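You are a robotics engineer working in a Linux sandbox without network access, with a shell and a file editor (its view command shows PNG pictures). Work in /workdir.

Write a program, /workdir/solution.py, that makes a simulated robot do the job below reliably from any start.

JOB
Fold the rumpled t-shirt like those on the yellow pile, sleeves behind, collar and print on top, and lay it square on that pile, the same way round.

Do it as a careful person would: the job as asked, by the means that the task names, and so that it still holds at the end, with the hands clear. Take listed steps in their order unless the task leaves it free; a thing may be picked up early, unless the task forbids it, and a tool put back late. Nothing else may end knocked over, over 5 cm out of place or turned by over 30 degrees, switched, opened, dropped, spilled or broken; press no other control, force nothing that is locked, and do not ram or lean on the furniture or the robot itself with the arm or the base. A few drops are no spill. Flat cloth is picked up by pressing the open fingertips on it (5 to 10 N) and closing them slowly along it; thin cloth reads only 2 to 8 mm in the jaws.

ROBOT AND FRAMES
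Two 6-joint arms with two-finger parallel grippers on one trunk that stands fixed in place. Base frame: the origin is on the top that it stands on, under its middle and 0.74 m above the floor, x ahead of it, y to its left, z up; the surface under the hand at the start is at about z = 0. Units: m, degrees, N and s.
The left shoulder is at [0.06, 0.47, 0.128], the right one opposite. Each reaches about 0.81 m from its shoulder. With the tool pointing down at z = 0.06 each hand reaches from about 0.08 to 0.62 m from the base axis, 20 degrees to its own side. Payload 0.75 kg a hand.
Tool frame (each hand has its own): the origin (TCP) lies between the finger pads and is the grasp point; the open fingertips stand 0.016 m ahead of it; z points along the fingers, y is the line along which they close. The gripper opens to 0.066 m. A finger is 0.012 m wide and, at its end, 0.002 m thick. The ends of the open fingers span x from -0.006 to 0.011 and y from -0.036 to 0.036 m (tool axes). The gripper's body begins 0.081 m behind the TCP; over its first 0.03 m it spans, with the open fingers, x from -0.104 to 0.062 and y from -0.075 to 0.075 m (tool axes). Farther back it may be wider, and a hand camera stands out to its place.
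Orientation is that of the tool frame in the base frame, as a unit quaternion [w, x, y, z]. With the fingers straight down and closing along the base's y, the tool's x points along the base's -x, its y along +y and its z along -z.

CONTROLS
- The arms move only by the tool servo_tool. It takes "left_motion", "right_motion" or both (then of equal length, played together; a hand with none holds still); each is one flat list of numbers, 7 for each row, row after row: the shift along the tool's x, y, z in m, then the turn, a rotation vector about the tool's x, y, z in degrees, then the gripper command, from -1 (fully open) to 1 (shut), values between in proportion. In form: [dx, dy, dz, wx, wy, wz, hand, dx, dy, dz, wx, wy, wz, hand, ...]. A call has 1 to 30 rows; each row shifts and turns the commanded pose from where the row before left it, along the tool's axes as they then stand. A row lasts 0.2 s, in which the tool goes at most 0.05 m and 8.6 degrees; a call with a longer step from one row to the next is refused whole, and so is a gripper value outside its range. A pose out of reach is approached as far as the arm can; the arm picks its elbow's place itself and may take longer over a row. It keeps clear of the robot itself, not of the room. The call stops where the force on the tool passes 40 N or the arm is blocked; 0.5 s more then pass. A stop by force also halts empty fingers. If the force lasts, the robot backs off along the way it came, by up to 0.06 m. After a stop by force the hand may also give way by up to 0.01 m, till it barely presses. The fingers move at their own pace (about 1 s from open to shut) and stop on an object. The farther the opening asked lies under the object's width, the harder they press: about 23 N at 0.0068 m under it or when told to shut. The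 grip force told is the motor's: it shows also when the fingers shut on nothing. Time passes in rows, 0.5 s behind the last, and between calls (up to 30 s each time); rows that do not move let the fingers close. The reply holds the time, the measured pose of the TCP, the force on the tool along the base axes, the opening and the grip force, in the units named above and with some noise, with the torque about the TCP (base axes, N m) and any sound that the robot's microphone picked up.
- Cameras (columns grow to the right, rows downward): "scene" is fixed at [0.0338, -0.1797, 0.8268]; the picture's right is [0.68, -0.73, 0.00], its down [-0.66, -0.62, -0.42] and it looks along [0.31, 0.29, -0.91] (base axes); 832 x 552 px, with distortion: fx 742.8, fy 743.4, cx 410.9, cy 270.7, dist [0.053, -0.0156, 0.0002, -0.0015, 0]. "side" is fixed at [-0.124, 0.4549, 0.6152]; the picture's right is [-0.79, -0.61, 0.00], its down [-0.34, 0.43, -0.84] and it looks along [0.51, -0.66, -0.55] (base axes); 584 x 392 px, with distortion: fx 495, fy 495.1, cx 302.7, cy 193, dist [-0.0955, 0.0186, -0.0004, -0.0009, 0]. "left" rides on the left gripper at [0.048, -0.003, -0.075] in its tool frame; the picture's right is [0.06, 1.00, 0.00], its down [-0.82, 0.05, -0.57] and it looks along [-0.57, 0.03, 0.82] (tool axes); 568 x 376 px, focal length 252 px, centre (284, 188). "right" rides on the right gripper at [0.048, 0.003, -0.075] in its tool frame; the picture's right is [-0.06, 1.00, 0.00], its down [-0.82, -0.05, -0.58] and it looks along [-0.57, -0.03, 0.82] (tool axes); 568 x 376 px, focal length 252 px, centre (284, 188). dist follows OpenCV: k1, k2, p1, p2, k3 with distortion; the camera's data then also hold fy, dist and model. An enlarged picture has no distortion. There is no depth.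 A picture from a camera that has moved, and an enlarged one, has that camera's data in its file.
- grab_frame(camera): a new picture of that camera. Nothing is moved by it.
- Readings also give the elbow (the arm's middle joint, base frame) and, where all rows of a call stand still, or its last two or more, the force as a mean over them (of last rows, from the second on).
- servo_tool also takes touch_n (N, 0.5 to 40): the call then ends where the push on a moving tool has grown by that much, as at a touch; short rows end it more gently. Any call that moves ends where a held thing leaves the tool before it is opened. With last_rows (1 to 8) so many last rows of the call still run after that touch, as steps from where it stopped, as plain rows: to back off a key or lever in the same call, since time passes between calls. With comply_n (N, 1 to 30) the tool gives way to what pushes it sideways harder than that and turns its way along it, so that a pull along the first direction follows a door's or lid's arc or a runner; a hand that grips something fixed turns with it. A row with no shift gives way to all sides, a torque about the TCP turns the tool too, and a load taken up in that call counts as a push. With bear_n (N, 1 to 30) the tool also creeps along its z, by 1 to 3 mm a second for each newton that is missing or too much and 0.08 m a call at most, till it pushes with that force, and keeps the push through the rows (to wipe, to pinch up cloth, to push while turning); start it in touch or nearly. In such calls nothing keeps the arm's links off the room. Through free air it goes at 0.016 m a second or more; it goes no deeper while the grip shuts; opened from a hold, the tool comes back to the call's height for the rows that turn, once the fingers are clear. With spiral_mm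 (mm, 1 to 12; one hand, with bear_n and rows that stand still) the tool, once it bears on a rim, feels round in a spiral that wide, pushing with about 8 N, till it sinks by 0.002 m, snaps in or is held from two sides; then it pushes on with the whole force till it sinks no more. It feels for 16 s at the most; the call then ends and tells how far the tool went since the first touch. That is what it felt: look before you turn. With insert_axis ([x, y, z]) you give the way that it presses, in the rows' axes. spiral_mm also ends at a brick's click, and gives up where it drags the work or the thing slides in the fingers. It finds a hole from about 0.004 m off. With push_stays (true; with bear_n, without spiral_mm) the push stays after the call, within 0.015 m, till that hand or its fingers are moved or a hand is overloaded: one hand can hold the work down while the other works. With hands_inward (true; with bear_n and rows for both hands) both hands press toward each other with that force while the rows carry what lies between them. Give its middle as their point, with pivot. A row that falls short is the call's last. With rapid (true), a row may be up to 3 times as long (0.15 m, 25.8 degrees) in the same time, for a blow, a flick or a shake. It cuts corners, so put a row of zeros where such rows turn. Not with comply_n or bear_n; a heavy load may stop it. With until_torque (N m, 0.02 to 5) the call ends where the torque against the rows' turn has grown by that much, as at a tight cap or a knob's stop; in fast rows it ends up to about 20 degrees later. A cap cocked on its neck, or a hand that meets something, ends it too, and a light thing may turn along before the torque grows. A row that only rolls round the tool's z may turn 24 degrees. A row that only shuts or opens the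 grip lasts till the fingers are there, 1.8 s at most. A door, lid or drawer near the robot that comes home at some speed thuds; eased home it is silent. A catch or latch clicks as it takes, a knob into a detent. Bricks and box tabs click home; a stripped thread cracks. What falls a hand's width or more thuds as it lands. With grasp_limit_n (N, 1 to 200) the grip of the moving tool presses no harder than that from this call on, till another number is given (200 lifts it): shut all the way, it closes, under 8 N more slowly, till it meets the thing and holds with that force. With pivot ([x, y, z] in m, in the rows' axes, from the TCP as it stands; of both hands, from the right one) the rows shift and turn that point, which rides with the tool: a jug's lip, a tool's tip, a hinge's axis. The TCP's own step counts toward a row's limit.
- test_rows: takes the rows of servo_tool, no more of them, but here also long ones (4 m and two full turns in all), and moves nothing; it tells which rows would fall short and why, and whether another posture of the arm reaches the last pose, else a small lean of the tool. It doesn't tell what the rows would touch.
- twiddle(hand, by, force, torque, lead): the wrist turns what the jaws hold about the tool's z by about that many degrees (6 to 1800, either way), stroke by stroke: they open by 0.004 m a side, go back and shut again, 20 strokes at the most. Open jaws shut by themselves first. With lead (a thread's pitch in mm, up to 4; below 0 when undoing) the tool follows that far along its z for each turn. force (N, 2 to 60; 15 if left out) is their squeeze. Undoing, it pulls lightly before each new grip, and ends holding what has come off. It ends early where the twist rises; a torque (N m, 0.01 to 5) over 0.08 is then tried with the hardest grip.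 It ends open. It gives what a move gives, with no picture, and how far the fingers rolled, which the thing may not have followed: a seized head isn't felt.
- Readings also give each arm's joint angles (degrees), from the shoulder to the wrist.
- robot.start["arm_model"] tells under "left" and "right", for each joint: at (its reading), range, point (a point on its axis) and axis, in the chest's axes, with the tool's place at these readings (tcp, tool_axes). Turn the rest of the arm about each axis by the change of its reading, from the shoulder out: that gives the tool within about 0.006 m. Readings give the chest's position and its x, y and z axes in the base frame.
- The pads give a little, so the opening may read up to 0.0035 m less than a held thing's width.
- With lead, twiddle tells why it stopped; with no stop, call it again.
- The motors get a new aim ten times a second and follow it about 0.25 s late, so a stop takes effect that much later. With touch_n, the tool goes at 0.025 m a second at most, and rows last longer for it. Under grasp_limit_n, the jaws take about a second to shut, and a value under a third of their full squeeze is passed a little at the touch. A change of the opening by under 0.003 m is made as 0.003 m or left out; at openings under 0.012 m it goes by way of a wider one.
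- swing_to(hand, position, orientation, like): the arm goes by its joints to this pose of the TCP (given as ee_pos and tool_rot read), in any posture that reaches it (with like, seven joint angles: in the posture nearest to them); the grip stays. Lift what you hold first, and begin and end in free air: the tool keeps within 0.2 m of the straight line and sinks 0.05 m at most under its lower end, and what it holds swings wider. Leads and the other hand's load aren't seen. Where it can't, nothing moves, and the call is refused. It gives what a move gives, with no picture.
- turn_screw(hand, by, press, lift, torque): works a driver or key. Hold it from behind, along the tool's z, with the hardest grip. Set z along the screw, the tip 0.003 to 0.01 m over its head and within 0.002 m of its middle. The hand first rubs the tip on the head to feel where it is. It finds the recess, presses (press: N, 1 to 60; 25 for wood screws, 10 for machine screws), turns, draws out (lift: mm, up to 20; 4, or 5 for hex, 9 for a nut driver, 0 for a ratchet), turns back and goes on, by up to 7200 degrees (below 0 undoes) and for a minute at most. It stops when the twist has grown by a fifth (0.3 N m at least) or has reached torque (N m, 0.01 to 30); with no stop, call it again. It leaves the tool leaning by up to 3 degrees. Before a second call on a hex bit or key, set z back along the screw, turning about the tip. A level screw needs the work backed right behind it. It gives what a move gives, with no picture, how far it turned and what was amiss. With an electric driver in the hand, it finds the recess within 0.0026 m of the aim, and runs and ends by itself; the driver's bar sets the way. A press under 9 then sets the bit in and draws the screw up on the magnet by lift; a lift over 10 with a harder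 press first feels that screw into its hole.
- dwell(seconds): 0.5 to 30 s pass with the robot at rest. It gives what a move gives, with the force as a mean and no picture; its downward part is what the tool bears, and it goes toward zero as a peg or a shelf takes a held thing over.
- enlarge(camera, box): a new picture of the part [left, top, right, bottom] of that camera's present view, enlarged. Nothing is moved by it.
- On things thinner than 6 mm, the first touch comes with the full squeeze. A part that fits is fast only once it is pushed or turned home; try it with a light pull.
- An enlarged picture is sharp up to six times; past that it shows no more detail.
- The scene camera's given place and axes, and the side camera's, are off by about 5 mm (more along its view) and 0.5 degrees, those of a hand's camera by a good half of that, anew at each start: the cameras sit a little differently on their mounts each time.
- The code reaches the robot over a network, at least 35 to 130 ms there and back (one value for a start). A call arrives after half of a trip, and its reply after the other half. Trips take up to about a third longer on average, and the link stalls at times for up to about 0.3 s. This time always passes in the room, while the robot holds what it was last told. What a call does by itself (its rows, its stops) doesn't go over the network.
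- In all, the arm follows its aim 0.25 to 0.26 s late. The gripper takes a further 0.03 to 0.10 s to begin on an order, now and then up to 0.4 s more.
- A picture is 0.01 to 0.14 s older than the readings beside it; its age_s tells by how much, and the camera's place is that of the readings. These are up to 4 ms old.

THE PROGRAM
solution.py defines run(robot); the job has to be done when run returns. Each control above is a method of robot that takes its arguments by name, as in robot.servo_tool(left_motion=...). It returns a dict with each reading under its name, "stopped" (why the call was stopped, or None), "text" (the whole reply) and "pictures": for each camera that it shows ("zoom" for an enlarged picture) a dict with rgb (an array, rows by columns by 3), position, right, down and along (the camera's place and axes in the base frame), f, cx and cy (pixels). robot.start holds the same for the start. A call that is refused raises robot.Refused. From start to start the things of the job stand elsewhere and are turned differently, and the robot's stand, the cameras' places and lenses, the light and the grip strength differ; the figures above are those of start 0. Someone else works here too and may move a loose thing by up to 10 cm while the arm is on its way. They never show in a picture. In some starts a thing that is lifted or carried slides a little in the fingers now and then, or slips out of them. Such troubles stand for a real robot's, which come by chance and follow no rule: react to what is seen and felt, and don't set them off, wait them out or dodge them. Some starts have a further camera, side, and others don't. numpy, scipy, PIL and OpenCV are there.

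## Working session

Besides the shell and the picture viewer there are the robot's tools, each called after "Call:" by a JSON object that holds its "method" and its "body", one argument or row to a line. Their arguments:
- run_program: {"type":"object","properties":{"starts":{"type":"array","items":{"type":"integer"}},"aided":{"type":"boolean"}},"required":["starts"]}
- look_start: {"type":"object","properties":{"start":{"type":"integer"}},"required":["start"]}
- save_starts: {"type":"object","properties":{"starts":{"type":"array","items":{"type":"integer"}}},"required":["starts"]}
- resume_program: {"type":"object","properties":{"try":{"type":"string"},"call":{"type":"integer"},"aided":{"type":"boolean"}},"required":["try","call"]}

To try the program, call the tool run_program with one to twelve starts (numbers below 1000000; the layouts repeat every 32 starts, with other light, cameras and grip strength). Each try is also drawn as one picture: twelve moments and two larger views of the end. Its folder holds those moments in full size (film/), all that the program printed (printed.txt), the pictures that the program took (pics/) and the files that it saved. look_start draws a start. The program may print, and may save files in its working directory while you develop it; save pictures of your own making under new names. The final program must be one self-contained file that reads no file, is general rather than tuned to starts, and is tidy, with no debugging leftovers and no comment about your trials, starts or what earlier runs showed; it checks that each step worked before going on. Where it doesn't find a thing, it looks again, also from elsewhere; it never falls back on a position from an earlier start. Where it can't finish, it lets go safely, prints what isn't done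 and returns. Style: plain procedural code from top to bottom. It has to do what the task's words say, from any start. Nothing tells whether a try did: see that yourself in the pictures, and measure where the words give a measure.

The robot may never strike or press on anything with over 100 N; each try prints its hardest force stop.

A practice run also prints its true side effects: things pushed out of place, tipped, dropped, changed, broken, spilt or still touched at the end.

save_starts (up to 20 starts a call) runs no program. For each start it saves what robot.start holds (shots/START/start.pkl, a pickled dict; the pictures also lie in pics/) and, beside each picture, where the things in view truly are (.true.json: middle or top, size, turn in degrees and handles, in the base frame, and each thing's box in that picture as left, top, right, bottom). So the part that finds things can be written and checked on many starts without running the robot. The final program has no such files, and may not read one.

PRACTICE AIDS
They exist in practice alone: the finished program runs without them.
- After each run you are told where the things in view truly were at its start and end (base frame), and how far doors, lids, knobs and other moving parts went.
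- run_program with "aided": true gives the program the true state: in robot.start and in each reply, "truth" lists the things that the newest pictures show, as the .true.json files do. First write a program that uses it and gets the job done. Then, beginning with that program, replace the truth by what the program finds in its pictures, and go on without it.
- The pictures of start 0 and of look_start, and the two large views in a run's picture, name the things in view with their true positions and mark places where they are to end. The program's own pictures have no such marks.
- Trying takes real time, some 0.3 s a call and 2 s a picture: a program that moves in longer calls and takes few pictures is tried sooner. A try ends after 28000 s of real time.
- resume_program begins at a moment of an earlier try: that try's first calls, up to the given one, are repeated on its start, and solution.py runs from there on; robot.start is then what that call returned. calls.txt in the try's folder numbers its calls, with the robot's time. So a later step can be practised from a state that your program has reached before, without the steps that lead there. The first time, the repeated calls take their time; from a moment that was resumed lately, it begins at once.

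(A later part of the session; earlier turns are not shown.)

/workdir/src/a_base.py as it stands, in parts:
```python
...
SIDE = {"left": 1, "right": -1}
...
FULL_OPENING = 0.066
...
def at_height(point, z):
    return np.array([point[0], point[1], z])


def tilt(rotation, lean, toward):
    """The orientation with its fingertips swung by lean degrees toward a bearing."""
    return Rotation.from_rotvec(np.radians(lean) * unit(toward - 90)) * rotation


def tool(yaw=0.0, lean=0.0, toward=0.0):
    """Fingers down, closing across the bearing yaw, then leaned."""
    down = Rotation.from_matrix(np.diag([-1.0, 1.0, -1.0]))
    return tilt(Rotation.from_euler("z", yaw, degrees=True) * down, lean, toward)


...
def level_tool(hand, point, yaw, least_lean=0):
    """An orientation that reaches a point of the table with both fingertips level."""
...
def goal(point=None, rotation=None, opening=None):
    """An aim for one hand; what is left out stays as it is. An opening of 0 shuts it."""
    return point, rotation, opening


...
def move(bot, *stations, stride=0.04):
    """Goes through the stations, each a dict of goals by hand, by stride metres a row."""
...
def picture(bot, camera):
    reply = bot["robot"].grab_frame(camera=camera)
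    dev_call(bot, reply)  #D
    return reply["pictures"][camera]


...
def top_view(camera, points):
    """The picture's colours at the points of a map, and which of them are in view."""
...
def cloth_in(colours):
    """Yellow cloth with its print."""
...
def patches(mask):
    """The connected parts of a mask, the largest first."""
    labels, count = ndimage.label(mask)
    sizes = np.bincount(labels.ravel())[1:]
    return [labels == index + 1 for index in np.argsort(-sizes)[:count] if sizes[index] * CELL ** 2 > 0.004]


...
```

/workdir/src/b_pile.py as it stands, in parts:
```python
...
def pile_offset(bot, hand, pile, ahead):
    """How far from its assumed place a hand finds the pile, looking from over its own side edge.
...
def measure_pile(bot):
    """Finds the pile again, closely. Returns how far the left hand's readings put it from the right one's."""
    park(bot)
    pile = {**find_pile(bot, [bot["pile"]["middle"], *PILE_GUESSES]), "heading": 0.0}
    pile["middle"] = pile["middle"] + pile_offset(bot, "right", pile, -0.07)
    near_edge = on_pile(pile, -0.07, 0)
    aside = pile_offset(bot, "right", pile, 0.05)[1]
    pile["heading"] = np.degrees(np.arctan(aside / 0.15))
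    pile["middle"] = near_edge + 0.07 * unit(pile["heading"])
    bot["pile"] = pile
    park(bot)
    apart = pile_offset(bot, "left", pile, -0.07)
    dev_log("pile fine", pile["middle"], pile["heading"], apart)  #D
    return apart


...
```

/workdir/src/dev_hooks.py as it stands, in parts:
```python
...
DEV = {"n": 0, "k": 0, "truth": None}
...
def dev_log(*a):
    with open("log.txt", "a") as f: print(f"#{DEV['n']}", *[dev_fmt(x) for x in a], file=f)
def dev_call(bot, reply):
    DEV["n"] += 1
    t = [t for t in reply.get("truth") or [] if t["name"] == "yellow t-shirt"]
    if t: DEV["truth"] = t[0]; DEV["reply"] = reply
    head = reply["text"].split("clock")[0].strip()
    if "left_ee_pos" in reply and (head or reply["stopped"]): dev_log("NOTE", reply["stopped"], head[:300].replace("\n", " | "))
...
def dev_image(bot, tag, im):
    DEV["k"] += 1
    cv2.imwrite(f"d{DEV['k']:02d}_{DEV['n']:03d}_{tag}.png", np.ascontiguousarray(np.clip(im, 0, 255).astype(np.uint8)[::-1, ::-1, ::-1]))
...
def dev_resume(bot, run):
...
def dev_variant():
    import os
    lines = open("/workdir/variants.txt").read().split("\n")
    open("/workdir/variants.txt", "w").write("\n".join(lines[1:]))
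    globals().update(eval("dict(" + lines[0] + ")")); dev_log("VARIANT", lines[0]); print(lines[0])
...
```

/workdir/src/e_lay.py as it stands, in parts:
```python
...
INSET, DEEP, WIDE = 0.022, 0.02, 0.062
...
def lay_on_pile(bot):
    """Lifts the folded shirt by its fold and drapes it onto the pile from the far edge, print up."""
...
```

```bash
cd /workdir; cat src/d_fold.py src/e_lay.py src/z_run.py src/dev_hooks.py; cat src/exp9.txt src/exp15.txt; cat mk.sh lg.sh fin.py multi.py
```

```text
# ---------------------------------------------------------------- folding

def follow(body, old, new):
    """The body's frame moved along with the part of the outline that two maps share."""
    nearness = np.exp(-0.5 * (ndimage.distance_transform_edt(~(new["mask"] ^ ndimage.binary_erosion(new["mask"]))) / 2) ** 2)
    nearness = np.pad(nearness, 60).astype(np.float32)
    outline, best = outline_of(old) - body["hem"], (-1, None, None)
    for turn in sorted(np.arange(-20, 20.1, 1.0), key=abs):
        turned = Rotation.from_euler("z", turn, degrees=True).apply(outline) + body["hem"]
        cells = np.round((turned - new["points"][0, 0])[:, :2] / CELL).astype(int)
        corner = cells.min(0)
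        stamp = np.zeros(np.ptp(cells, axis=0) + 1, np.float32)
        stamp[tuple((cells - corner).T)] = 1 / len(cells)
        _, score, _, (column, row) = cv2.minMaxLoc(cv2.matchTemplate(nearness, stamp, cv2.TM_CCORR))
        if score > best[0] + 0.01:
            best = (score, turn, CELL * np.append(np.array([row, column]) - 60 - corner, 0))
    dev_log("follow", *best)  #D
    if best[0] < 0.3:
        raise Setback("the shirt has lost its shape")
    return {**body, "hem": body["hem"] + best[2], "heading": body["heading"] + best[1]}


def flat_shirt(bot):
    """Checks that the shirt lies flat and face down; returns the map and the body's frame."""
    view = look(bot)
    body = body_frame(view, 0)
    up, side = shirt_coordinates(body, view["cloth"])
    body["length"] = up[np.abs(side) < 0.08].max()
    dev_log("flat", body, side.min(), side.max())  #D
    return view, body


def fold_side(bot, hand, view, body, place):
    """Folds the side next to a hand in over the back: that hand takes the hem's corner, the other one the cuff.

    The shirt is first drawn to a place. Tells whether the hands got hold of it.
    """
    sign, other = SIDE[hand], OTHER[hand]
    outward = body["heading"] + 90 * sign
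    corner = hem_corner(view, body, sign, 0.004)
    near = np.linalg.norm((view["cloth"] + bot["offset"][other] - SHOULDER[other])[:, :2], axis=1) < 0.715
    cuff = tip(view["cloth"][near], outward, 0.012) - 0.01 * unit(outward)
    grips = {hand: (corner, level_tool(hand, corner, body["heading"])),
             other: (cuff, level_tool(other, cuff, outward + 180 + 10 * sign, 20))}
    if not pinch(bot, view, grips, 0.032):
        return False
    lifts, draws, ends = {}, {}, {}
    for taker, z, slack, width in ((hand, 0.045, 0.008, 0.194), (other, 0.11, 0.02, 0.21)):
        up, side = shirt_coordinates(body, grips[taker][0])
        lifts[taker], draws[taker] = (goal(at_height(on_shirt(frame, up, side - sign * slack) + bot["offset"][taker], z))
                                      for frame in (body, place))
        ends[taker] = on_shirt(place, up, sign * width - side)
    dev_log("side", hand, body, place, [shirt_coordinates(body, grips[h][0]) for h in (hand, other)])  #D
    carry(bot, lifts, draws, stride=0.025)
    fold_over(bot, {hand: (ends[hand], tool(place["heading"], 25, place["heading"] + 90 * sign)),
                    other: (ends[other], grips[other][1])}, 0.03)
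    return True


OTHER = {"left": "right", "right": "left"}


def fold_sides(bot, view, body):
    """Folds the right side in, with the shirt drawn over to where the right hand reaches the left cuff; then the left."""
    for hand in ("right", "left"):
        for attempt in range(4):
            y = -0.012 if hand == "right" else bot["pile"]["middle"][1] + 0.305
            place = {"hem": np.array([0.535, y, 0.0]) - bot["offset"]["right"], "heading": 0.0}
            if hand == "left" and on_shirt(body, 0.25, 0)[1] > place["hem"][1] - 0.015:
                place = body
            done = fold_side(bot, hand, view, body, place)
            old, view = view, look(bot)
            body = follow(body, old, view)
            dev_log("body now", body)  #D
            if done:
                break
        else:
            raise Setback("a side could not be pinched")
    up, side = shirt_coordinates(body, view["cloth"])  #D
    dev_log("strip", *[[side[np.abs(up - u) < 0.005].max(), side[np.abs(up - u) < 0.005].min()] for u in (0.02, 0.1, 0.2, 0.3)], up.min(), up.max())  #D
    return view, body


def fold_in_half(bot, view, body):
    """Takes the hem in both hands, draws the shirt straight and lays the hem on the shoulders."""
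    for attempt in range(4):
        up, side = shirt_coordinates(body, view["cloth"])
        grips, across = {}, {}
        for hand in HANDS:
            across[hand] = SIDE[hand] * ((SIDE[hand] * side[up < 0.03]).max() - 0.018)
            edge = up[np.abs(side - across[hand]) < 0.008].min()
            point = on_shirt(body, edge + 0.007 + 0.003 * attempt, across[hand])
            grips[hand] = (point, level_tool(hand, point, body["heading"] - 88 * SIDE[hand], 35))
        if pinch(bot, view, grips, 0.034, thickness=0.002):
            break
        old, view = view, look(bot)
        body = follow(body, old, view)
    else:
        raise Setback("the hem could not be pinched")
    draw = np.clip(0.575 - (body["hem"] + bot["offset"]["right"])[0], 0.01, 0.06)
    carry(bot, {hand: goal(at_height(bot["aim"][hand][0] + draw * unit(body["heading"]), 0.035)) for hand in HANDS},
          stride=0.02)
    ends = {}
    for hand in HANDS:
        end = on_shirt(body, HEM_END - draw, across[hand])
        lean = {"left": 24, "right": 30}[hand]  # the left forearm stands steeper here
        ends[hand] = (end, tilt(level_tool(hand, end, body["heading"] - 88 * SIDE[hand], lean), 28, body["heading"]))
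    fold_over(bot, ends, 0.035)


HEM_END = 0.38


# ---------------------------------------------------------------- laying it on the pile

def take_by_the_fold(bot):
    """Takes a deep bite at both ends of the fold, which keeps the sides folded in; returns the line between the grips."""
    for attempt in range(4):
        view = look(bot, 0.012)
        box = rectangle(view["cloth"])
        out = (view["cloth"] - box["middle"]) @ unit(box["heading"])
        side = (view["cloth"] - box["middle"]) @ unit(box["heading"] + 90)
        slope, end = edge_line(side, out, np.arange(-0.06, 0.061, 0.01))
        heading = box["heading"] - np.degrees(np.arctan(slope))
        grips = {}
        for hand in HANDS:
            across = SIDE[hand] * ((SIDE[hand] * side[np.abs(out - end + 0.025) < 0.012]).max() - INSET)
            point = (box["middle"] + (end + slope * across - DEEP) * unit(box["heading"])
                     + across * unit(box["heading"] + 90))
            grips[hand] = (point, level_tool(hand, point, heading - 90 * SIDE[hand], 32))
        dev_log("packet", box, heading)  #D
        dev_marks(bot, view, [grips[hand][0] for hand in HANDS])  #D
        if pinch(bot, view, grips, WIDE, clearance=0.055, thickness=0.0055):
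            return grips["left"][0] - grips["right"][0], box["length"] - 0.013
    raise Setback("the folded shirt could not be pinched")


INSET, DEEP, WIDE = 0.022, 0.02, 0.062
AHEAD, SWAY, LAST, OPEN, SINK = 0.015, 1.4, 0.04, 0.025, 0.0
FULL_REACH = 0.787


def draped(pile, span, drop, hanging, skew):
    """Where the two grips are while so much of the folded shirt still hangs over its place on the pile.

    With a skew it rises from the pile along a slanted line, which brings both grips toward the left arm.
    """
    foot = pile["middle"] + (min(hanging, drop) - drop + AHEAD + FOLDED_LENGTH / 2) * unit(pile["heading"])
    line = unit(pile["heading"] + 90 + skew)
    rise = np.radians(np.interp(hanging, (0.04, 0.1, drop), (55, 72, 90)))
    upward = np.sin(rise) * UP - np.cos(rise) * unit(pile["heading"] + skew)
    sine, cosine = np.sin(np.radians(skew)), np.cos(np.radians(skew))
    middle = at_height(foot, pile["top"] + 0.005) + hanging * (SWAY * sine * line + cosine * upward)
    return {hand: middle + SIDE[hand] * span / 2 * (cosine * line - sine * upward) for hand in HANDS}


def lay_on_pile(bot):
    """Lifts the folded shirt by its fold and drapes it onto the pile from the far edge, print up."""
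    apart = measure_pile(bot)
    line, drop = take_by_the_fold(bot)
    pile, span = bot["pile"], np.linalg.norm(line)
    heading = bearing(line) - 90
    carry(bot, *[{hand: goal(at_height(bot["aim"][hand][0], z) - back * unit(heading)) for hand in HANDS}
                 for back, z in ((0.005, 0.07), (0.05, 0.14), (0.09, 0.19), (0.07, 0.29))], stride=0.025)
    dev_rep(bot, "hung")  #D
    last = draped(pile, span, drop, LAST, 0)["left"] + apart
    short = max(np.linalg.norm(last - SHOULDER["left"]) - FULL_REACH, 0) * 1.05 * unit(90)
    stations = []
    for hanging in (drop + 0.025, *np.linspace(drop, LAST, 6)):
        for skew in np.arange(0, 30, 0.5):
            grips = {hand: point + short for hand, point in draped(pile, span, drop, hanging, skew).items()}
            grips["left"] += apart
            reach = grips["left"] - SHOULDER["left"]
            if np.linalg.norm(reach) < FULL_REACH:
                break
        dev_log("station", grips, skew, short)  #D
        stations.append({hand: goal(point, laying_tool(hand, point, pile["heading"] + skew))
                         for hand, point in grips.items()})
    carry(bot, stations[0], stride=0.025)
    dev_rep(bot, "over")  #D
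    carry(bot, *stations[1:], stride=0.02)
    dev_rep(bot, "laid")  #D
    move(bot, {hand: goal(opening=OPEN) for hand in HANDS},
         {hand: goal(bot["aim"][hand][0] - STROKE * unit(pile["heading"]) - SINK * UP) for hand in HANDS}, stride=0.012)
    release(bot, HANDS)


STROKE = 0.02


def smooth_down(bot):
    """Strokes the fingertips over the fold toward the robot, which unrolls the ridge that the grips have left."""
    pile = bot["pile"]
    move(bot, {"left": goal(np.array([0.3, 0.0, 0.2]), tool(-60, 30, -60))})
    for side in (0.037, -0.037):
        if side > 0: dev_pile_shot(bot, "stroke")  #D
        start, end = (at_height(pile["middle"] + side * unit(pile["heading"] + 90) - back * unit(pile["heading"]),
                                pile["top"] + 0.05) for back in (0.01, FOLDED_LENGTH / 2 + 0.025))
        move(bot, {"right": goal(start + 0.06 * UP, tool(pile["heading"], 10, pile["heading"] + 180), FULL_OPENING)},
             {"right": goal(start)})
        move(bot, {"right": goal(end, tool(pile["heading"], 30, pile["heading"] + 180))}, stride=0.012)
        move(bot, {"right": goal(end + [0.02, 0, 0.08])})
PILE_GUESSES = [np.array([x, y, 0]) for x, y in ((0.29, -0.32), (0.4, -0.25), (0.3, -0.45))]


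def begin(robot):
    bot = {"robot": robot, "reading": robot.start, "cameras": list(robot.start["pictures"]),
           "offset": {hand: np.zeros(3) for hand in HANDS}, "looks": {hand: 0 for hand in HANDS}}
    if "left_ee_pos" not in robot.start: bot["reading"] = robot.dwell(seconds=0.5)  #D
    bot["aim"] = {hand: (position(bot, hand), orientation(bot, hand), FULL_OPENING) for hand in HANDS}
    return bot


def work(bot):
    bot["pile"] = find_pile(bot, PILE_GUESSES)
    lay_sideways(bot)
    lay_face_down(bot, 0)
    turn_collar_out(bot)
    view, body = flat_shirt(bot)
    view, body = fold_sides(bot, view, body)
    fold_in_half(bot, view, body)
    park(bot)
    measure_pile(bot)
    lay_on_pile(bot)
    park(bot)
    view_from_above(bot, bot["pile"]["view"]["cloth"].mean(0), 0.075)
    dev_log("END", DEV["truth"])


def run(robot):
    bot = begin(robot)
    try:
        work(bot)
    except Exception as e:
        import traceback
        dev_log(traceback.format_exc())
        print(repr(e), traceback.extract_tb(e.__traceback__)[2].name)


# ======== development hooks
import pickle
DEV = {"n": 0, "k": 0, "truth": None}
def dev_fmt(v):
    if isinstance(v, np.ndarray): return str(np.round(v, 4).tolist())
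    if isinstance(v, (float, np.floating)): return f"{v:.4f}"
    if isinstance(v, dict): return "{" + " ".join(f"{k}={dev_fmt(x)}" for k, x in v.items() if k not in ("view", "camera")) + "}"
    if isinstance(v, (list, tuple)): return "[" + " ".join(dev_fmt(x) for x in v) + "]"
    return str(v)
def dev_log(*a):
    with open("log.txt", "a") as f: print(f"#{DEV['n']}", *[dev_fmt(x) for x in a], file=f)
def dev_call(bot, reply):
    DEV["n"] += 1
    t = [t for t in reply.get("truth") or [] if t["name"] == "yellow t-shirt"]
    if t: DEV["truth"] = t[0]; DEV["reply"] = reply
    head = reply["text"].split("clock")[0].strip()
    if "left_ee_pos" in reply and (head or reply["stopped"]): dev_log("NOTE", reply["stopped"], head[:300].replace("\n", " | "))
def dev_rep(bot, tag):
    r = bot["reading"]
    dev_log(tag, f"t={r['clock']}", *[f"{h[0]}: p={r[h+'_ee_pos']} e={dev_fmt(position(bot,h)-bot['aim'][h][0])} F={r[h+'_wrist_force']} gap={r[h+'_finger_gap']};" for h in HANDS])
def dev_pinch(bot, pts):
    r = bot["reading"]
    dev_log("pinch", f"t={r['clock']}", *[f"{h[0]}: p={r[h+'_ee_pos']} miss={dev_fmt((position(bot,h)-p)[:2])} Fz={r[h+'_wrist_force'][2]} gap={r[h+'_finger_gap']};" for h, p in pts.items()])
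def dev_image(bot, tag, im):
    DEV["k"] += 1
    cv2.imwrite(f"d{DEV['k']:02d}_{DEV['n']:03d}_{tag}.png", np.ascontiguousarray(np.clip(im, 0, 255).astype(np.uint8)[::-1, ::-1, ::-1]))
def dev_draw(view, pts=()):
    im = view["colours"].copy()
    im[view["mask"] ^ ndimage.binary_erosion(view["mask"])] = (255, 0, 255)
    for p in pts:
        i, j = np.round((p[:2] - view["points"][0, 0, :2]) / CELL).astype(int)
        cv2.circle(im, (int(j), int(i)), 2, (255, 0, 0), -1)
    return im[:, 100:]
def dev_view(bot, view):
    t = DEV["truth"]
    dev_log("look", f"t={bot['reading']['clock']}", "err", bot["offset"], *(["own", t["own_corners"], "neck", t["neck"], t["lies_open"], t["top_z"]] if t else []))
    dev_image(bot, "look", dev_draw(view))
    with open(f"state_{DEV['n']:03d}.pkl", "wb") as f:
        pickle.dump({k: ({a: b for a, b in v.items() if a != "view"} if k == "pile" else v) for k, v in bot.items() if k not in ("robot", "reading")}, f)
def dev_marks(bot, view, pts): dev_image(bot, "marks", dev_draw(view, pts))
def dev_match(bot, hand, colours, inside, mapped, best, score, shift, point, expected):
    im = colours * (0.4 + 0.6 * inside[..., None]); n = im.shape[0]
    m = mapped[best[0]:best[0] + n, best[1]:best[1] + n]
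    im[m ^ ndimage.binary_erosion(m, border_value=1)] = (255, 0, 255)
    cv2.circle(im, (int(n // 2 + shift[1] / CELL), int(n // 2 + shift[0] / CELL)), 1, (255, 0, 0), -1)
    dev_log("match", hand, point[:2], "shift", shift, "total", shift + expected[:2], "score", float(score))
    dev_image(bot, "match_" + hand[0], cv2.resize(im, (240, 240), interpolation=cv2.INTER_NEAREST))

STARTS={0: [0.034, -0.18, 0.827], 1: [0.118, -0.062, 0.84], 2: [0.09, -0.075, 1.126], 3: [0.082, 0.245, 0.841], 4: [0.123, 0.183, 0.867], 5: [0.023, 0.111, 0.885], 6: [0.121, -0.018, 0.852], 7: [0.036, -0.157, 1.06], 8: [0.265, 0.063, 0.86], 9: [0.027, -0.13, 0.803], 10: [0.07, -0.081, 0.821], 11: [0.191, 0.188, 0.916], 12: [-0.026, 0.156, 0.808], 13: [0.123, -0.011, 0.881], 14: [0.07, 0.204, 0.866], 15: [0.106, 0.035, 0.858], 16: [0.05, 0.151, 0.876], 17: [0.118, 0.139, 0.867], 18: [0.091, 0.147, 0.911], 19: [0.142, -0.205, 1.075], 20: [0.078, 0.196, 0.859], 21: [0.088, 0.053, 0.837], 22: [0.054, 0.066, 1.064], 23: [0.079, -0.069, 0.842], 24: [0.094, -0.123, 1.034], 25: [0.111, 0.05, 0.882], 26: [0.006, 0.14, 0.844], 27: [0.087, -0.006, 1.071], 28: [0.046, 0.017, 0.844], 29: [-0.013, 0.004, 1.085], 30: [0.018, 0.079, 0.856], 31: [0.102, 0.166, 0.868]}
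def dev_start(bot):
    p = np.array(bot['robot'].start['pictures']['scene']['position'])
    return min(STARTS, key=lambda k: np.linalg.norm(p - STARTS[k]))

def dev_shot(bot, tag):
    cam = picture(bot, "side" if "side" in bot["cameras"] and tag != "hung" else "scene")
    p = project(cam, (position(bot, "left") + position(bot, "right")) / 2 - [0.03, 0, 0.05]).astype(int)
    r = 170 if cam["rgb"].shape[1] > 700 else 110
    im = np.pad(cam["rgb"], ((400, 400), (400, 400), (0, 0)))[p[1] + 400 - r:p[1] + 400 + r, p[0] + 400 - r:p[0] + 400 + r]
    if im.size: dev_image(bot, tag, im[::-1, ::-1])
    dev_truth(bot, tag)

def dev_elbow(step):
    for hand, (point, rotation, _) in step.items():
        w = point - WRIST_TO_TCP * rotation.apply(UP) - SHOULDER[hand]
        d = np.linalg.norm(w)
        s = np.arcsin(w[2] / d) + np.arccos(min(d / (2 * ARM_LINK), 1))
        e = SHOULDER[hand] + ARM_LINK * (np.cos(s) * unit(bearing(w)) + np.sin(s) * UP)
        if hand == "left" and e[1] > max(0.5, DEV.get("elbow", 0) + 0.005):
            DEV["elbow"] = e[1]; dev_log("ELBOW", e, point)

def dev_end(bot):
    park(bot)
    p = bot["pile"]
    view_from_above(bot, p["middle"], 0.075)
    dev_boxes(bot)
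    move(bot, {"right": goal(np.array([p["middle"][0] - 0.02, p["middle"][1] + 0.2, 0.2]), tool(-90, 25, -90))})
    cam = picture(bot, "right")
    dev_image(bot, "fromleft", cam["rgb"][:260, 100:468][::-1, ::-1])
    dev_truth(bot, "END")
    park(bot)

def dev_truth(bot, tag):
    t = DEV["truth"]
    if t: dev_log(tag, "hem", np.array(t["own_corners"][:2]), "cuffs", np.array(t["own_corners"][2:]), "neck", np.array(t["neck"]), "top", t["top_z"], "corners", np.array(t["corners"])[:, :2])
def dev_resume(bot, run):
    import glob
    d = f"/workdir/runs/{run}_start{dev_start(bot)}"
    calls = [l.split() for l in open(d + "/calls.txt") if l[0].isdigit()]
    fs = {int(f[-7:-4]): f for f in glob.glob(d + "/state_*.pkl")}
    n = min((c for c in calls if int(c[0]) in fs), key=lambda c: abs(float(c[1]) - bot["reading"]["clock"]))[0]
    bot.update(pickle.load(open(fs[int(n)], "rb")))
    dev_log("resumed", n)

def dev_close(bot, tag, point, size=0.2, names=("scene", "side")):
    for name in names:
        if name not in bot["cameras"]: continue
        cam = bot["robot"].start["pictures"].get(name) or DEV.setdefault(name, None) or picture(bot, name)
        DEV[name] = cam
        p = project(cam, np.array(point)); r = size * cam["f"] / np.linalg.norm(np.array(point) - cam["position"])
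        h, w = cam["rgb"].shape[:2]
        box = [int(max(p[0] - r, 0)), int(max(p[1] - r, 0)), int(min(p[0] + r, w)), int(min(p[1] + r, h))]
        if box[2] - box[0] < 20 or box[3] - box[1] < 20: continue
        reply = bot["robot"].enlarge(camera=name, box=box); dev_call(bot, reply)
        dev_image(bot, tag, reply["pictures"]["zoom"]["rgb"][::-1, ::-1])
    dev_truth(bot, tag)
def dev_load(bot, path):
    bot.update(pickle.load(open("/workdir/runs/" + path, "rb")))
def dev_variant():
    import os
    lines = open("/workdir/variants.txt").read().split("\n")
    open("/workdir/variants.txt", "w").write("\n".join(lines[1:]))
    globals().update(eval("dict(" + lines[0] + ")")); dev_log("VARIANT", lines[0]); print(lines[0])
def dev_mid(bot): return (position(bot, "left") + position(bot, "right")) / 2

def dev_stop(bot, reply, row):
    dev_log("STOP", reply["stopped"], re.findall(r"(?:left|right) hand[^|\n]{0,90}", reply["text"]),
            *[f"{h[0]}: p={reply[h+'_ee_pos']} aim={dev_fmt(row[h][0])} F={reply[h+'_wrist_force']} j={reply[h+'_joint angles']}" for h in row])

SHOTS = True
def dev_pile_shot(bot, tag):
    if SHOTS: dev_close(bot, tag, at_height(bot["pile"]["middle"], 0.08), 0.16, ("side",) if "side" in bot["cameras"] and dev_start(bot) not in (2,) else ("scene",))

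def dev_boxes(bot):
    """Edges of the laid shirt beyond those of the pile (far, near, left, right), in mm, by the true boxes."""
    r = DEV.get("reply")
    if not r or "right" not in r["pictures"]: return
    cam = r["pictures"]["right"]
    def edges(t, z):
        l, u, rr, d = t["box"]; out = []
        for (x, y), k in ((((l + rr) / 2, u), 0), (((l + rr) / 2, d), 0), ((l, (u + d) / 2), 1), ((rr, (u + d) / 2), 1)):
            ray = np.array(cam["along"]) + (x - cam["cx"]) / cam["f"] * np.array(cam["right"]) + (y - cam["cy"]) / cam["f"] * np.array(cam["down"])
            out.append((np.array(cam["position"]) + ray * (z - cam["position"][2]) / ray[2])[k])
        return np.array(out)
    top = [t for t in r["truth"] if t["name"] == "folded yellow t-shirt" and t["centre"][2] > 0.045]
    if top and "box" in top[0] and "box" in DEV["truth"]:
        dev_log("END edges far near left right", np.round(1000 * (edges(DEV["truth"], 0.078) - edges(top[0], 0.058)) * [1, -1, 1, -1]))

def work(bot):
    bot["pile"] = find_pile(bot, PILE_GUESSES)
    lay_sideways(bot)
    lay_face_down(bot, 0)
    turn_collar_out(bot)
    view, body = flat_shirt(bot)
    view, body = fold_sides(bot, view, body)
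    fold_in_half(bot, view, body)
    lay_on_pile(bot)
    smooth_down(bot)
    dev_end(bot)

SHOTS = True
def work(bot):
    dev_resume(bot, "069")
    lay_on_pile(bot)
    smooth_down(bot)
    dev_end(bot)
#!/bin/bash
# mk.sh [extra files]: development build; mk.sh final: clean build
cd /workdir/src
if [ "$1" = final ]; then cat [a-z]_*.py | grep -v '#D$' > ../solution.py
else cat [a-z]_*.py dev_hooks.py "$@" > ../solution.py; fi
cd ..; python3 -m py_compile solution.py; date
#!/bin/bash
# lg.sh n regex [starts]: the logs of the last n runs
n=$1; pat=$2; shift; shift
for r in $(ls runs | cut -c1-3 | uniq | tail -$n); do for d in $(ls -d runs/${r}_* | sort -t t -k3 -n); do
if [ -n "$1" ] && ! echo " $* " | grep -q " ${d##*start} "; then continue; fi
echo "== $d"; grep STOP $d/log.txt | head -3 | cut -c1-420; sed -E 's/e=\[[^]]*\] //g' $d/log.txt | grep -v STOP | grep -E "$pat" | cut -c1-270 | head -40; done; done; date
#!/usr/bin/env python3
# fin.py run height [starts]: per try the looks from the flat shirt on, and the end pictures
import sys,glob,re,cv2,numpy as np
run=sys.argv[1]; H=int(sys.argv[2])
if run=='last': run=sorted(glob.glob('runs/*'))[-1].split('/')[1][:3]
ds=sorted([d for r in run.split(',') for d in glob.glob(f'runs/{r}_*')],key=lambda d:int(d.split('start')[1]))
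if sys.argv[3:]: ds=[d for d in ds if d.split('start')[1] in sys.argv[3:]]
rows=[]
for d in ds:
    fs=sorted(glob.glob(d+'/d*.png'),key=lambda f:int(f.split('/')[-1][1:].split('_')[0])); looks=[f for f in fs if 'look' in f]
    ends=[f for f in fs if 'fromleft' in f]
    if ends: ends=[f for f in fs if 'stroke' in f]+[f for f in fs if 'above' in f][-1:]+ends
    ims=[]
    for f in (looks[3:] or looks)[-9:]+ends:
        im=cv2.imread(f)
        if 'look' in f: im=im[25:275,110:290] if ims else im[25:275,55:305]
        if 'above' in f: im=im[30:190,30:190]
        if 'fromleft' in f: im=im[50:250,50:320]
        im=cv2.resize(im,(int(im.shape[1]*H/im.shape[0]),H),interpolation=cv2.INTER_AREA if H<im.shape[0] else cv2.INTER_CUBIC)
        cv2.putText(im,d.split('start')[1]+':'+f.split('_')[-2],(2,12),0,.45,(255,255,255),1);ims.append(im)
    if not ims: continue
    r=np.hstack(ims)
    if rows and rows[-1].shape[1]+r.shape[1]<1900: rows[-1]=np.hstack([rows[-1],r])
    else: rows.append(r)
w=max(r.shape[1] for r in rows)
cv2.imwrite('v/a.png',np.vstack([np.pad(r,((0,2),(0,w-r.shape[1]),(0,0))) for r in rows]))
#!/usr/bin/env python3
# multi.py run,run,.. regex height: one row per try
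import sys,glob,re,cv2,numpy as np
cv2.imwrite("v/a.png",np.zeros((20,20,3),np.uint8))
pat,H=sys.argv[2],int(sys.argv[3])
runs=sys.argv[1].split(',')
if runs[0].startswith('last'): runs=sorted({d.split('/')[1][:3] for d in glob.glob('runs/*')})[-int(runs[0][4:] or 1):]
rows=[]
for d in [d for r in runs for d in sorted(glob.glob(f'runs/{r}_*'),key=lambda d:int(d.split('start')[1]))]:
    if sys.argv[4:] and d.split('start')[1] not in sys.argv[4:]: continue
    ims=[]
    for f in sorted(glob.glob(d+'/d*.png')):
        if not re.search(pat,f.split('/')[-1]): continue
        im=cv2.imread(f)
        if re.search('look|marks',f): im=im[25:275,60:300]
        if 'above' in f: im=im[30:190,30:190]
        im=cv2.resize(im,(int(im.shape[1]*H/im.shape[0]),H),interpolation=cv2.INTER_AREA if H<im.shape[0] else cv2.INTER_CUBIC)
        cv2.putText(im,d.split('/')[1].replace('_start','/')+':'+f.split('/')[-1][4:-4],(2,12),0,.42,(255,255,255),1);ims.append(im)
    if rows and sum(i.shape[1] for i in rows[-1]+ims)>1900 or not rows: rows.append([])
    for im in ims:
        if sum(i.shape[1] for i in rows[-1])+im.shape[1]>1900: rows.append([])
        rows[-1].append(im)
rows=[np.hstack(r) for r in rows if r];w=max(r.shape[1] for r in rows)
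cv2.imwrite('v/a.png',np.vstack([np.pad(r,((0,2),(0,w-r.shape[1]),(0,0))) for r in rows]))
```

```bash
cd /workdir; ls runs/071_start6 runs/071_start6/film | head -100; ./lg.sh 1 'END' 2 4 6; python3 - <<'E'
import json,glob
for f in glob.glob('/workdir/shots/6/**/*.true.json',recursive=True)[:4]:
    d=json.load(open(f))
    print(f)
    for t in (d if isinstance(d,list) else d.get('things',d)):
        if 'yellow' in str(t): print(t)
E
```

```text
runs/071_start6:
calls.txt
d01_002_above.png
d02_004_above.png
d03_006_look.png
d04_008_match_l.png
d05_009_match_r.png
d06_020_look.png
d07_022_match_l.png
d08_023_match_r.png
d09_034_look.png
d10_036_match_l.png
d11_037_match_r.png
d12_049_look.png
d13_051_match_r.png
d14_052_match_l.png
d15_064_look.png
d16_066_match_l.png
d17_067_match_r.png
d18_079_look.png
d19_081_match_l.png
d20_082_match_r.png
d21_094_above.png
d22_096_match_r.png
d23_099_match_r.png
d24_103_match_l.png
d25_106_look.png
d26_106_marks.png
d27_108_match_l.png
d28_109_match_r.png
d29_122_stroke.png
d30_131_above.png
d31_133_fromleft.png
film
film.png
log.txt
pics
printed.txt
solution.py
state_006.pkl
state_020.pkl
state_034.pkl
state_049.pkl
state_064.pkl
state_079.pkl
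state_106.pkl

runs/071_start6/film:
00_0s.png
01_20s.png
02_34s.png
03_50s.png
04_71s.png
05_88s.png
06_99s.png
07_117s.png
08_134s.png
09_163s.png
10_190s.png
11_219s.png
== runs/071_start2
#133 END hem [[0.36, -0.233, 0.072], [0.364, -0.322, 0.069]] cuffs [[0.319, -0.286, 0.081], [0.32, -0.249, 0.074]] neck [0.375, -0.264, 0.068] top 0.1070 corners [[0.208, -0.191], [0.193, -0.328], [0.365, -0.335], [0.353, -0.176]]
== runs/071_start4
#134 END hem [[0.341, -0.287, 0.068], [0.367, -0.368, 0.062]] cuffs [[0.339, -0.333, 0.074], [0.316, -0.318, 0.072]] neck [0.371, -0.321, 0.072] top 0.1140 corners [[0.221, -0.394], [0.386, -0.398], [0.374, -0.266], [0.22, -0.242]]
== runs/071_start6
#133 END hem [[0.345, -0.283, 0.069], [0.343, -0.385, 0.066]] cuffs [[0.316, -0.356, 0.078], [0.305, -0.312, 0.066]] neck [0.393, -0.363, 0.063] top 0.1100 corners [[0.202, -0.285], [0.209, -0.434], [0.405, -0.411], [0.405, -0.319]]
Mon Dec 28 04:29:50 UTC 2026
/workdir/shots/6/pics/000_side.true.json
{'name': 'yellow t-shirt', 'centre': [0.313, 0.099, 0.023], 'corners': [[0.242, 0.188, 0.023], [0.208, 0.09, 0.003], [0.371, -0.007, 0.005], [0.397, 0.19, 0.014]], 'top_z': 0.06, 'own_corners': [[0.398, 0.133, 0.002], [0.319, 0.18, 0.015], [0.244, 0.177, 0.011], [0.364, 0.005, 0.001]], 'lies_open': 0.24, 'neck': [0.202, 0.115, 0.015], 'box': [290, 191, 356, 238]}
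{'name': 'folded yellow t-shirt', 'centre': [0.303, -0.365, 0.051], 'size': [0.18, 0.199, 0.02], 'yaw': -90.0, 'tilt': 0, 'foot_top_z': [0.041, 0.061], 'box': [385, 293, 455, 367]}
{'name': 'folded yellow t-shirt', 'centre': [0.303, -0.371, 0.03], 'size': [0.18, 0.199, 0.02], 'yaw': -89.0, 'tilt': 0, 'foot_top_z': [0.018, 0.043], 'box': [384, 340, 454, 372]}
{'name': 'folded yellow t-shirt', 'centre': [0.308, -0.366, 0.01], 'size': [0.18, 0.199, 0.02], 'yaw': -91.0, 'tilt': 0, 'foot_top_z': [-0.002, 0.022], 'box': [384, 345, 452, 371]}
/workdir/shots/6/pics/000_scene.true.json
{'name': 'yellow t-shirt', 'centre': [0.313, 0.099, 0.023], 'corners': [[0.242, 0.188, 0.023], [0.208, 0.09, 0.003], [0.371, -0.007, 0.005], [0.397, 0.19, 0.014]], 'top_z': 0.06, 'own_corners': [[0.398, 0.133, 0.002], [0.319, 0.18, 0.015], [0.244, 0.177, 0.011], [0.364, 0.005, 0.001]], 'lies_open': 0.24, 'neck': [0.202, 0.115, 0.015], 'box': [252, 170, 414, 332]}
{'name': 'folded yellow t-shirt', 'centre': [0.303, -0.365, 0.051], 'size': [0.18, 0.199, 0.02], 'yaw': -90.0, 'tilt': 0, 'foot_top_z': [0.041, 0.061], 'box': [631, 192, 778, 348]}
{'name': 'folded yellow t-shirt', 'centre': [0.303, -0.371, 0.03], 'size': [0.18, 0.199, 0.02], 'yaw': -89.0, 'tilt': 0, 'foot_top_z': [0.018, 0.043], 'box': [629, 223, 723, 349]}
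{'name': 'folded yellow t-shirt', 'centre': [0.308, -0.366, 0.01], 'size': [0.18, 0.199, 0.02], 'yaw': -91.0, 'tilt': 0, 'foot_top_z': [-0.002, 0.022], 'box': [621, 222, 644, 338]}
/workdir/shots/6/pics/000_right.true.json
{'name': 'yellow t-shirt', 'centre': [0.313, 0.099, 0.023], 'corners': [[0.242, 0.188, 0.023], [0.208, 0.09, 0.003], [0.371, -0.007, 0.005], [0.397, 0.19, 0.014]], 'top_z': 0.06, 'own_corners': [[0.398, 0.133, 0.002], [0.319, 0.18, 0.015], [0.244, 0.177, 0.011], [0.364, 0.005, 0.001]], 'lies_open': 0.24, 'neck': [0.202, 0.115, 0.015], 'box': [360, 0, 568, 129]}
{'name': 'folded yellow t-shirt', 'centre': [0.303, -0.365, 0.051], 'size': [0.18, 0.199, 0.02], 'yaw': -90.0, 'tilt': 0, 'foot_top_z': [0.041, 0.061], 'box': [0, 0, 102, 127]}
{'name': 'folded yellow t-shirt', 'centre': [0.303, -0.371, 0.03], 'size': [0.18, 0.199, 0.02], 'yaw': -89.0, 'tilt': 0, 'foot_top_z': [0.018, 0.043], 'box': [11, 0, 109, 121]}
{'name': 'folded yellow t-shirt', 'centre': [0.308, -0.366, 0.01], 'size': [0.18, 0.199, 0.02], 'yaw': -91.0, 'tilt': 0, 'foot_top_z': [-0.002, 0.022], 'box': [67, 0, 126, 120]}
/workdir/shots/6/pics/000_left.true.json
{'name': 'yellow t-shirt', 'centre': [0.313, 0.099, 0.023], 'corners': [[0.242, 0.188, 0.023], [0.208, 0.09, 0.003], [0.371, -0.007, 0.005], [0.397, 0.19, 0.014]], 'top_z': 0.06, 'own_corners': [[0.398, 0.133, 0.002], [0.319, 0.18, 0.015], [0.244, 0.177, 0.011], [0.364, 0.005, 0.001]], 'lies_open': 0.24, 'neck': [0.202, 0.115, 0.015], 'box': [106, 0, 305, 148]}
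{'name': 'folded yellow t-shirt', 'centre': [0.303, -0.365, 0.051], 'size': [0.18, 0.199, 0.02], 'yaw': -90.0, 'tilt': 0, 'foot_top_z': [0.041, 0.061]}
{'name': 'folded yellow t-shirt', 'centre': [0.303, -0.371, 0.03], 'size': [0.18, 0.199, 0.02], 'yaw': -89.0, 'tilt': 0, 'foot_top_z': [0.018, 0.043]}
{'name': 'folded yellow t-shirt', 'centre': [0.308, -0.366, 0.01], 'size': [0.18, 0.199, 0.02], 'yaw': -91.0, 'tilt': 0, 'foot_top_z': [-0.002, 0.022]}
```

```bash
cd /workdir; ./multi.py 071 'stroke|fromleft|above' 200 2 4 6 13
```

```text
(no output)
```

View /workdir/v/a.png

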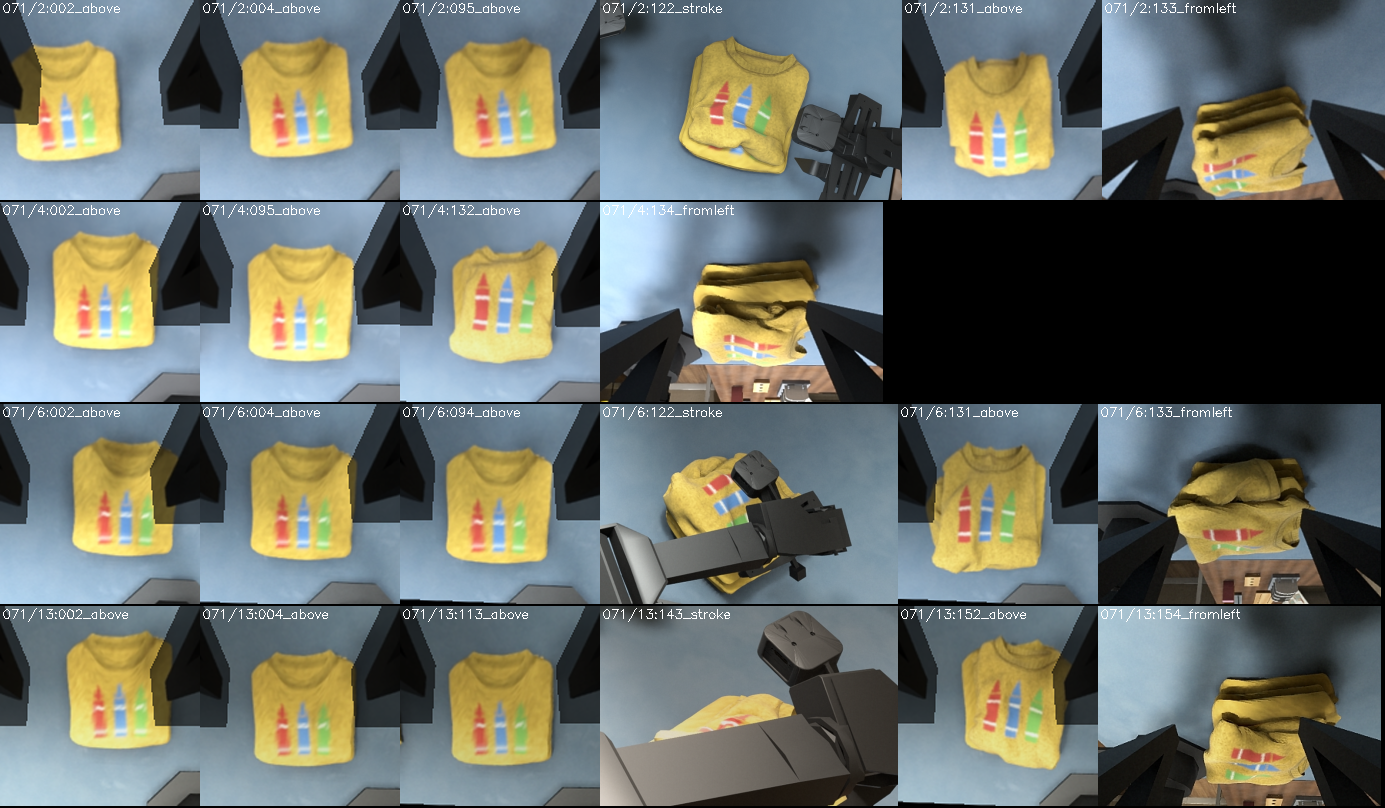

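```bash
cd /workdir; cp -r src src_v8; ./lg.sh 1 'pile fine|packet|pinch.*' 2 6 13 22 4 7| grep -E '==|pile fine|packet|#1[0-9][0-9] pinch' | cut -c1-230
python3 - <<'E'
import re
s=open('/workdir/src/dev_hooks.py').read()
a=s.index('def dev_end(bot):'); b=s.index('def dev_truth')
s=s[:a]+'''def dev_top(bot, level):
    p = DEV.setdefault("spot", bot["pile"]["middle"].copy())
    pose = at_height(p - [0.045, 0, 0], 0.30)
    move(bot, {"right": goal(pose + [0.03, 0.03, 0.03], tool(0, 26, 180), FULL_OPENING)}, {"right": goal(pose)}, stride=0.048)
    reply = bot["robot"].grab_frame(camera="right"); dev_call(bot, reply); cam = reply["pictures"]["right"]
    x, y = np.meshgrid(np.arange(-0.16, 0.16, 0.001), np.arange(-0.15, 0.15, 0.001), indexing="ij")
    colours, _ = top_view(cam, np.stack([x + p[0], y + p[1], np.full_like(x, level)], -1))
    def edges(t, z):
        l, u, rr, d = t["box"]; out = []
        for (x, y), k in ((((l + rr) / 2, u), 0), (((l + rr) / 2, d), 0), ((l, (u + d) / 2), 1), ((rr, (u + d) / 2), 1)):
            ray = np.array(cam["along"]) + (x - cam["cx"]) / cam["f"] * np.array(cam["right"]) + (y - cam["cy"]) / cam["f"] * np.array(cam["down"])
            out.append((np.array(cam["position"]) + ray * (z - cam["position"][2]) / ray[2])[k])
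        return np.array(out)
    top = [t for t in reply.get("truth") or [] if t["name"] == ("folded yellow t-shirt" if level < 0.07 else "yellow t-shirt") and t["centre"][2] > 0.045 and "box" in t]
    return colours, (edges(top[0], level - 0.003) if top else None), top
def dev_before(bot):
    colours, DEV["edges"], top = dev_top(bot, 0.058)
    DEV["outline"] = patches(cloth_in(colours))[0]
    if top: DEV["true pile"] = np.array(top[0]["centre"])
def dev_side(bot, tag="fromleft"):
    p = bot["pile"]["middle"]
    spot = np.array([p[0], p[1] + 0.2, 0.14])
    move(bot, {"right": goal(spot + [0, 0, 0.12], tool(-90, 30, -90), FULL_OPENING)}, {"right": goal(spot, tool(-90, 45, -90))}, stride=0.048)
    cam = picture(bot, "right")
    dev_image(bot, tag, cam["rgb"][40:220, 130:440, :])
    move(bot, {"right": goal(spot + [0, 0, 0.12], tool(-45, 20, -90))}, stride=0.048)
def dev_end(bot, tag="END"):
    move(bot, {"left": goal(np.array([0.33, 0.3, 0.26]), tool(), FULL_OPENING), "right": goal(at_height(bot["aim"]["right"][0], 0.3))}, stride=0.048)
    colours, edges, _ = dev_top(bot, 0.08)
    if "outline" in DEV: colours[DEV["outline"] ^ ndimage.binary_erosion(DEV["outline"])] = (255, 0, 255)
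    dev_image(bot, "top", colours)
    if edges is not None and DEV.get("edges") is not None:
        t = DEV["truth"]; rel = lambda p: np.round(1000 * (np.array(p)[..., :2] - DEV["true pile"][:2])).astype(int).tolist()
        dev_log(tag, "out far/near/left/right", np.round(1000 * (edges - DEV["edges"]) * [1, -1, 1, -1]).astype(int), "top", t["top_z"], "neck", rel(t["neck"]), "hem", rel(t["own_corners"][:2]), "cuffs", rel(t["own_corners"][2:]), "mid", rel(t["centre"]))
    dev_side(bot)

'''+s[b:]
s=s[:s.index('def dev_boxes')]
s=s.replace('''    dev_log("resumed", n)''','''    dev_log("resumed", n)
    fine = [l for l in open(d + "/log.txt") if "pile fine" in l]
    if fine and "apart" not in bot["pile"]: bot["pile"]["apart"] = np.array(eval(fine[-1][fine[-1].rindex("["):]))''')
open('/workdir/src/dev_hooks.py','w').write(s)

s=open('/workdir/src/b_pile.py').read()
s=s.replace('''    apart = pile_offset(bot, "left", pile, -0.07)
    dev_log("pile fine", pile["middle"], pile["heading"], apart)  #D
    return apart
''','''    pile["apart"] = pile_offset(bot, "left", pile, -0.07)
    dev_log("pile fine", pile["middle"], pile["heading"], pile["apart"])  #D
''')
open('/workdir/src/b_pile.py','w').write(s)
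s=open('/workdir/src/e_lay.py').read()
s=s.replace('''    apart = measure_pile(bot)
    line, drop''','''    apart = bot["pile"]["apart"]
    line, drop''')
s=s.replace('''            grips[hand] = (point, level_tool(hand, point, heading - 90 * SIDE[hand], 32))''','''            grips[hand] = (point, tilt(level_tool(hand, point, heading - 90 * SIDE[hand], LEAN), ALPHA, heading + 180))''')
s=s.replace('''INSET, DEEP, WIDE = 0.022, 0.02, 0.062''','''INSET, DEEP, WIDE, LEAN, ALPHA = 0.022, 0.02, 0.062, 32, 0''')
open('/workdir/src/e_lay.py','w').write(s)
E
cat > src/exp16.txt <<'E'

def work(bot):
    dev_variant()
    dev_resume(bot, "071")
    dev_before(bot)
    lay_on_pile(bot)
    dev_end(bot)
E
sed -i 's/    lay_on_pile(bot)/    measure_pile(bot)\n    dev_before(bot)\n    lay_on_pile(bot)/' src/exp9.txt
printf 'ALPHA=0\nALPHA=28,DEEP=0.022\nALPHA=28,DEEP=0.012\n' > variants.txt; ./mk.sh exp16.txt
```

```text
== runs/071_start2
#105 pile fine [0.3026, -0.2601, 0.0] -1.5275 [0.0, -0.008, 0.0]
#107 packet {middlheading=0.0000 length=0.1900 width=0.1860} 0.0000
#114 pinch t=193.8 l: p=[0.3494, 0.1098, 0.0267] miss=[-0.0026, 0.0008] Fz=8.6 gap=0.0079; r: p=[0.3418, -0.0405, 0.0215] miss=[-0.0022, -0.0015] Fz=8.7 gap=0.0081;
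== runs/071_start4
#105 pile fine [0.3066, -0.3189, 0.0] 1.5275 [0.0, 0.0, 0.0]
#107 packet {middlheading=10.4915 length=0.1842 width=0.1814} 11.3261
#116 pinch t=194.8 l: p=[0.3402, 0.0533, 0.0246] miss=[-0.0019, -0.0003] Fz=6.4 gap=0.0083; r: p=[0.3623, -0.0792, 0.0206] miss=[-0.0005, 0.0009] Fz=8.8 gap=0.0086;
== runs/071_start6
#104 pile fine [0.308, -0.365, 0.0] 0.0000 [-0.022, -0.016, 0.0]
#106 packet {middlheading=3.4682 length=0.1926 width=0.1907} 3.8148
#114 pinch t=178.5 l: p=[0.3591, 0.0538, 0.0201] miss=[-0.0019, -0.0011] Fz=9.5 gap=0.0069; r: p=[0.3769, -0.0788, 0.0272] miss=[-0.0006, 0.0025] Fz=6.7 gap=0.0076;
== runs/071_start7
#99 pile fine [0.2479, -0.3027, 0.0] -3.0529 [-0.002, -0.024, 0.0]
#101 packet {middlheading=11.1547 length=0.1850 width=0.1925} 11.3130
#109 pinch t=173.4 l: p=[0.342, 0.0858, 0.0205] miss=[-0.0009, -0.0006] Fz=6.9 gap=0.0076; r: p=[0.3798, -0.0514, 0.0312] miss=[-0.0016, 0.0015] Fz=11.1 gap=0.0084;
== runs/071_start13
#106 pinch t=149.2 r: p=[0.5207, -0.0704, 0.0106] miss=[0.0003, 0.0034] Fz=7.8 gap=0.0034;
#123 pile fine [0.2956, -0.3288, 0.0] 2.2906 [0.004, -0.002, 0.0]
#125 packet {middlheading=-3.3019 length=0.1907 width=0.1935} -3.3522
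#135 pinch t=191.0 l: p=[0.3549, 0.0465, 0.0221] miss=[-0.0006, -0.0028] Fz=10.7 gap=0.0075; r: p=[0.3386, -0.0839, 0.016] miss=[-0.0024, 0.0031] Fz=7.4 gap=0.0083;
== runs/071_start22
#113 pile fine [0.2571, -0.2685, 0.0] 0.0000 [-0.004, -0.002, 0.0]
#115 packet {middlheading=7.6961 length=0.2001 width=0.1812} 8.1199
#123 pinch t=202.4 l: p=[0.3503, 0.0835, 0.0235] miss=[-0.0003, 0.0012] Fz=4.9 gap=0.007; r: p=[0.3662, -0.0418, 0.0206] miss=[0.0, 0.0029] Fz=8.8 gap=0.0067;
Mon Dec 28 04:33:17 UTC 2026
```

Call:
{"method": "resume_program", "body": {
  "try": "071_start2",
  "call": 106,
  "aided": true
}}

```text
start 2: the program ran to its end; ended at 184 s after 0 calls; force stops 0; side effects: none; picture: runs/072_start2/film.png
truly, at the start (base frame, m): yellow t-shirt middle [0.337, 0.16, 0.023], its own corners (two of the hem, then the upper outer ends) [[0.423, 0.192, 0.002], [0.345, 0.24, 0.015], [0.27, 0.24, 0.011], [0.386, 0.064, 0.001]], the middle of its top edge [0.226, 0.179, 0.015], 24% lying open; folded white t-shirt middle [0.323, 0.557, 0.071], turned -91.0 degrees; caddy cross wall middle [0.455, -0.663, 0.037], turned 0.0 degrees; folded white t-shirt middle [0.324, 0.554, 0.05], turned -90.0 degrees; folded yellow t-shirt middle [0.303, -0.265, 0.051], turned -90.0 degrees; folded white t-shirt middle [0.322, 0.549, 0.03], turned -89.0 degrees; folded yellow t-shirt middle [0.303, -0.271, 0.03], turned -89.0 degrees; caddy cross wall middle [0.455, -0.701, 0.037], turned 0.0 degrees; folded yellow t-shirt middle [0.308, -0.266, 0.01], turned -91.0 degrees; marker plate middle [0.335, -0.69, 0.008], turned -90.0 degrees; folded white t-shirt middle [0.328, 0.555, 0.01], turned -91.0 degrees; cross wall holder middle [0.455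, -0.72, 0.008], turned -90.0 degrees; pink memo block middle [0.245, -0.73, 0.039], turned -90.0 degrees
truly, at the end (base frame, m): yellow t-shirt middle [0.281, 0.038, 0.013], its own corners (two of the hem, then the upper outer ends) [[0.182, 0.07, 0.002], [0.186, -0.021, 0.005], [0.26, 0.011, 0.019], [0.259, 0.06, 0.021]], the middle of its top edge [0.191, 0.038, 0.002], 28% lying open; folded white t-shirt middle [0.323, 0.557, 0.071], turned -91.0 degrees; folded white t-shirt middle [0.324, 0.554, 0.05], turned -90.0 degrees; folded yellow t-shirt middle [0.303, -0.265, 0.051], turned -90.0 degrees; folded white t-shirt middle [0.322, 0.549, 0.03], turned -89.0 degrees; folded yellow t-shirt middle [0.303, -0.271, 0.03], turned -89.0 degrees; folded white t-shirt middle [0.328, 0.555, 0.01], turned -91.0 degrees; folded yellow t-shirt middle [0.308, -0.266, 0.01], turned -91.0 degrees; caddy cross wall middle [0.455, -0.663, 0.037], turned 0.0 degrees; marker plate middle [0.335, -0.69, 0.008], turned -90.0 degrees; caddy cross wall middle [0.455, -0.701, 0.037], turned 0.0 degrees; pink memo block middle [0.245, -0.73, 0.039], turned -90.0 degrees; cross wall holder middle [0.455, -0.72, 0.008], turned -90.0 degrees
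ALPHA=0
KeyError('scene') dev_resume
```

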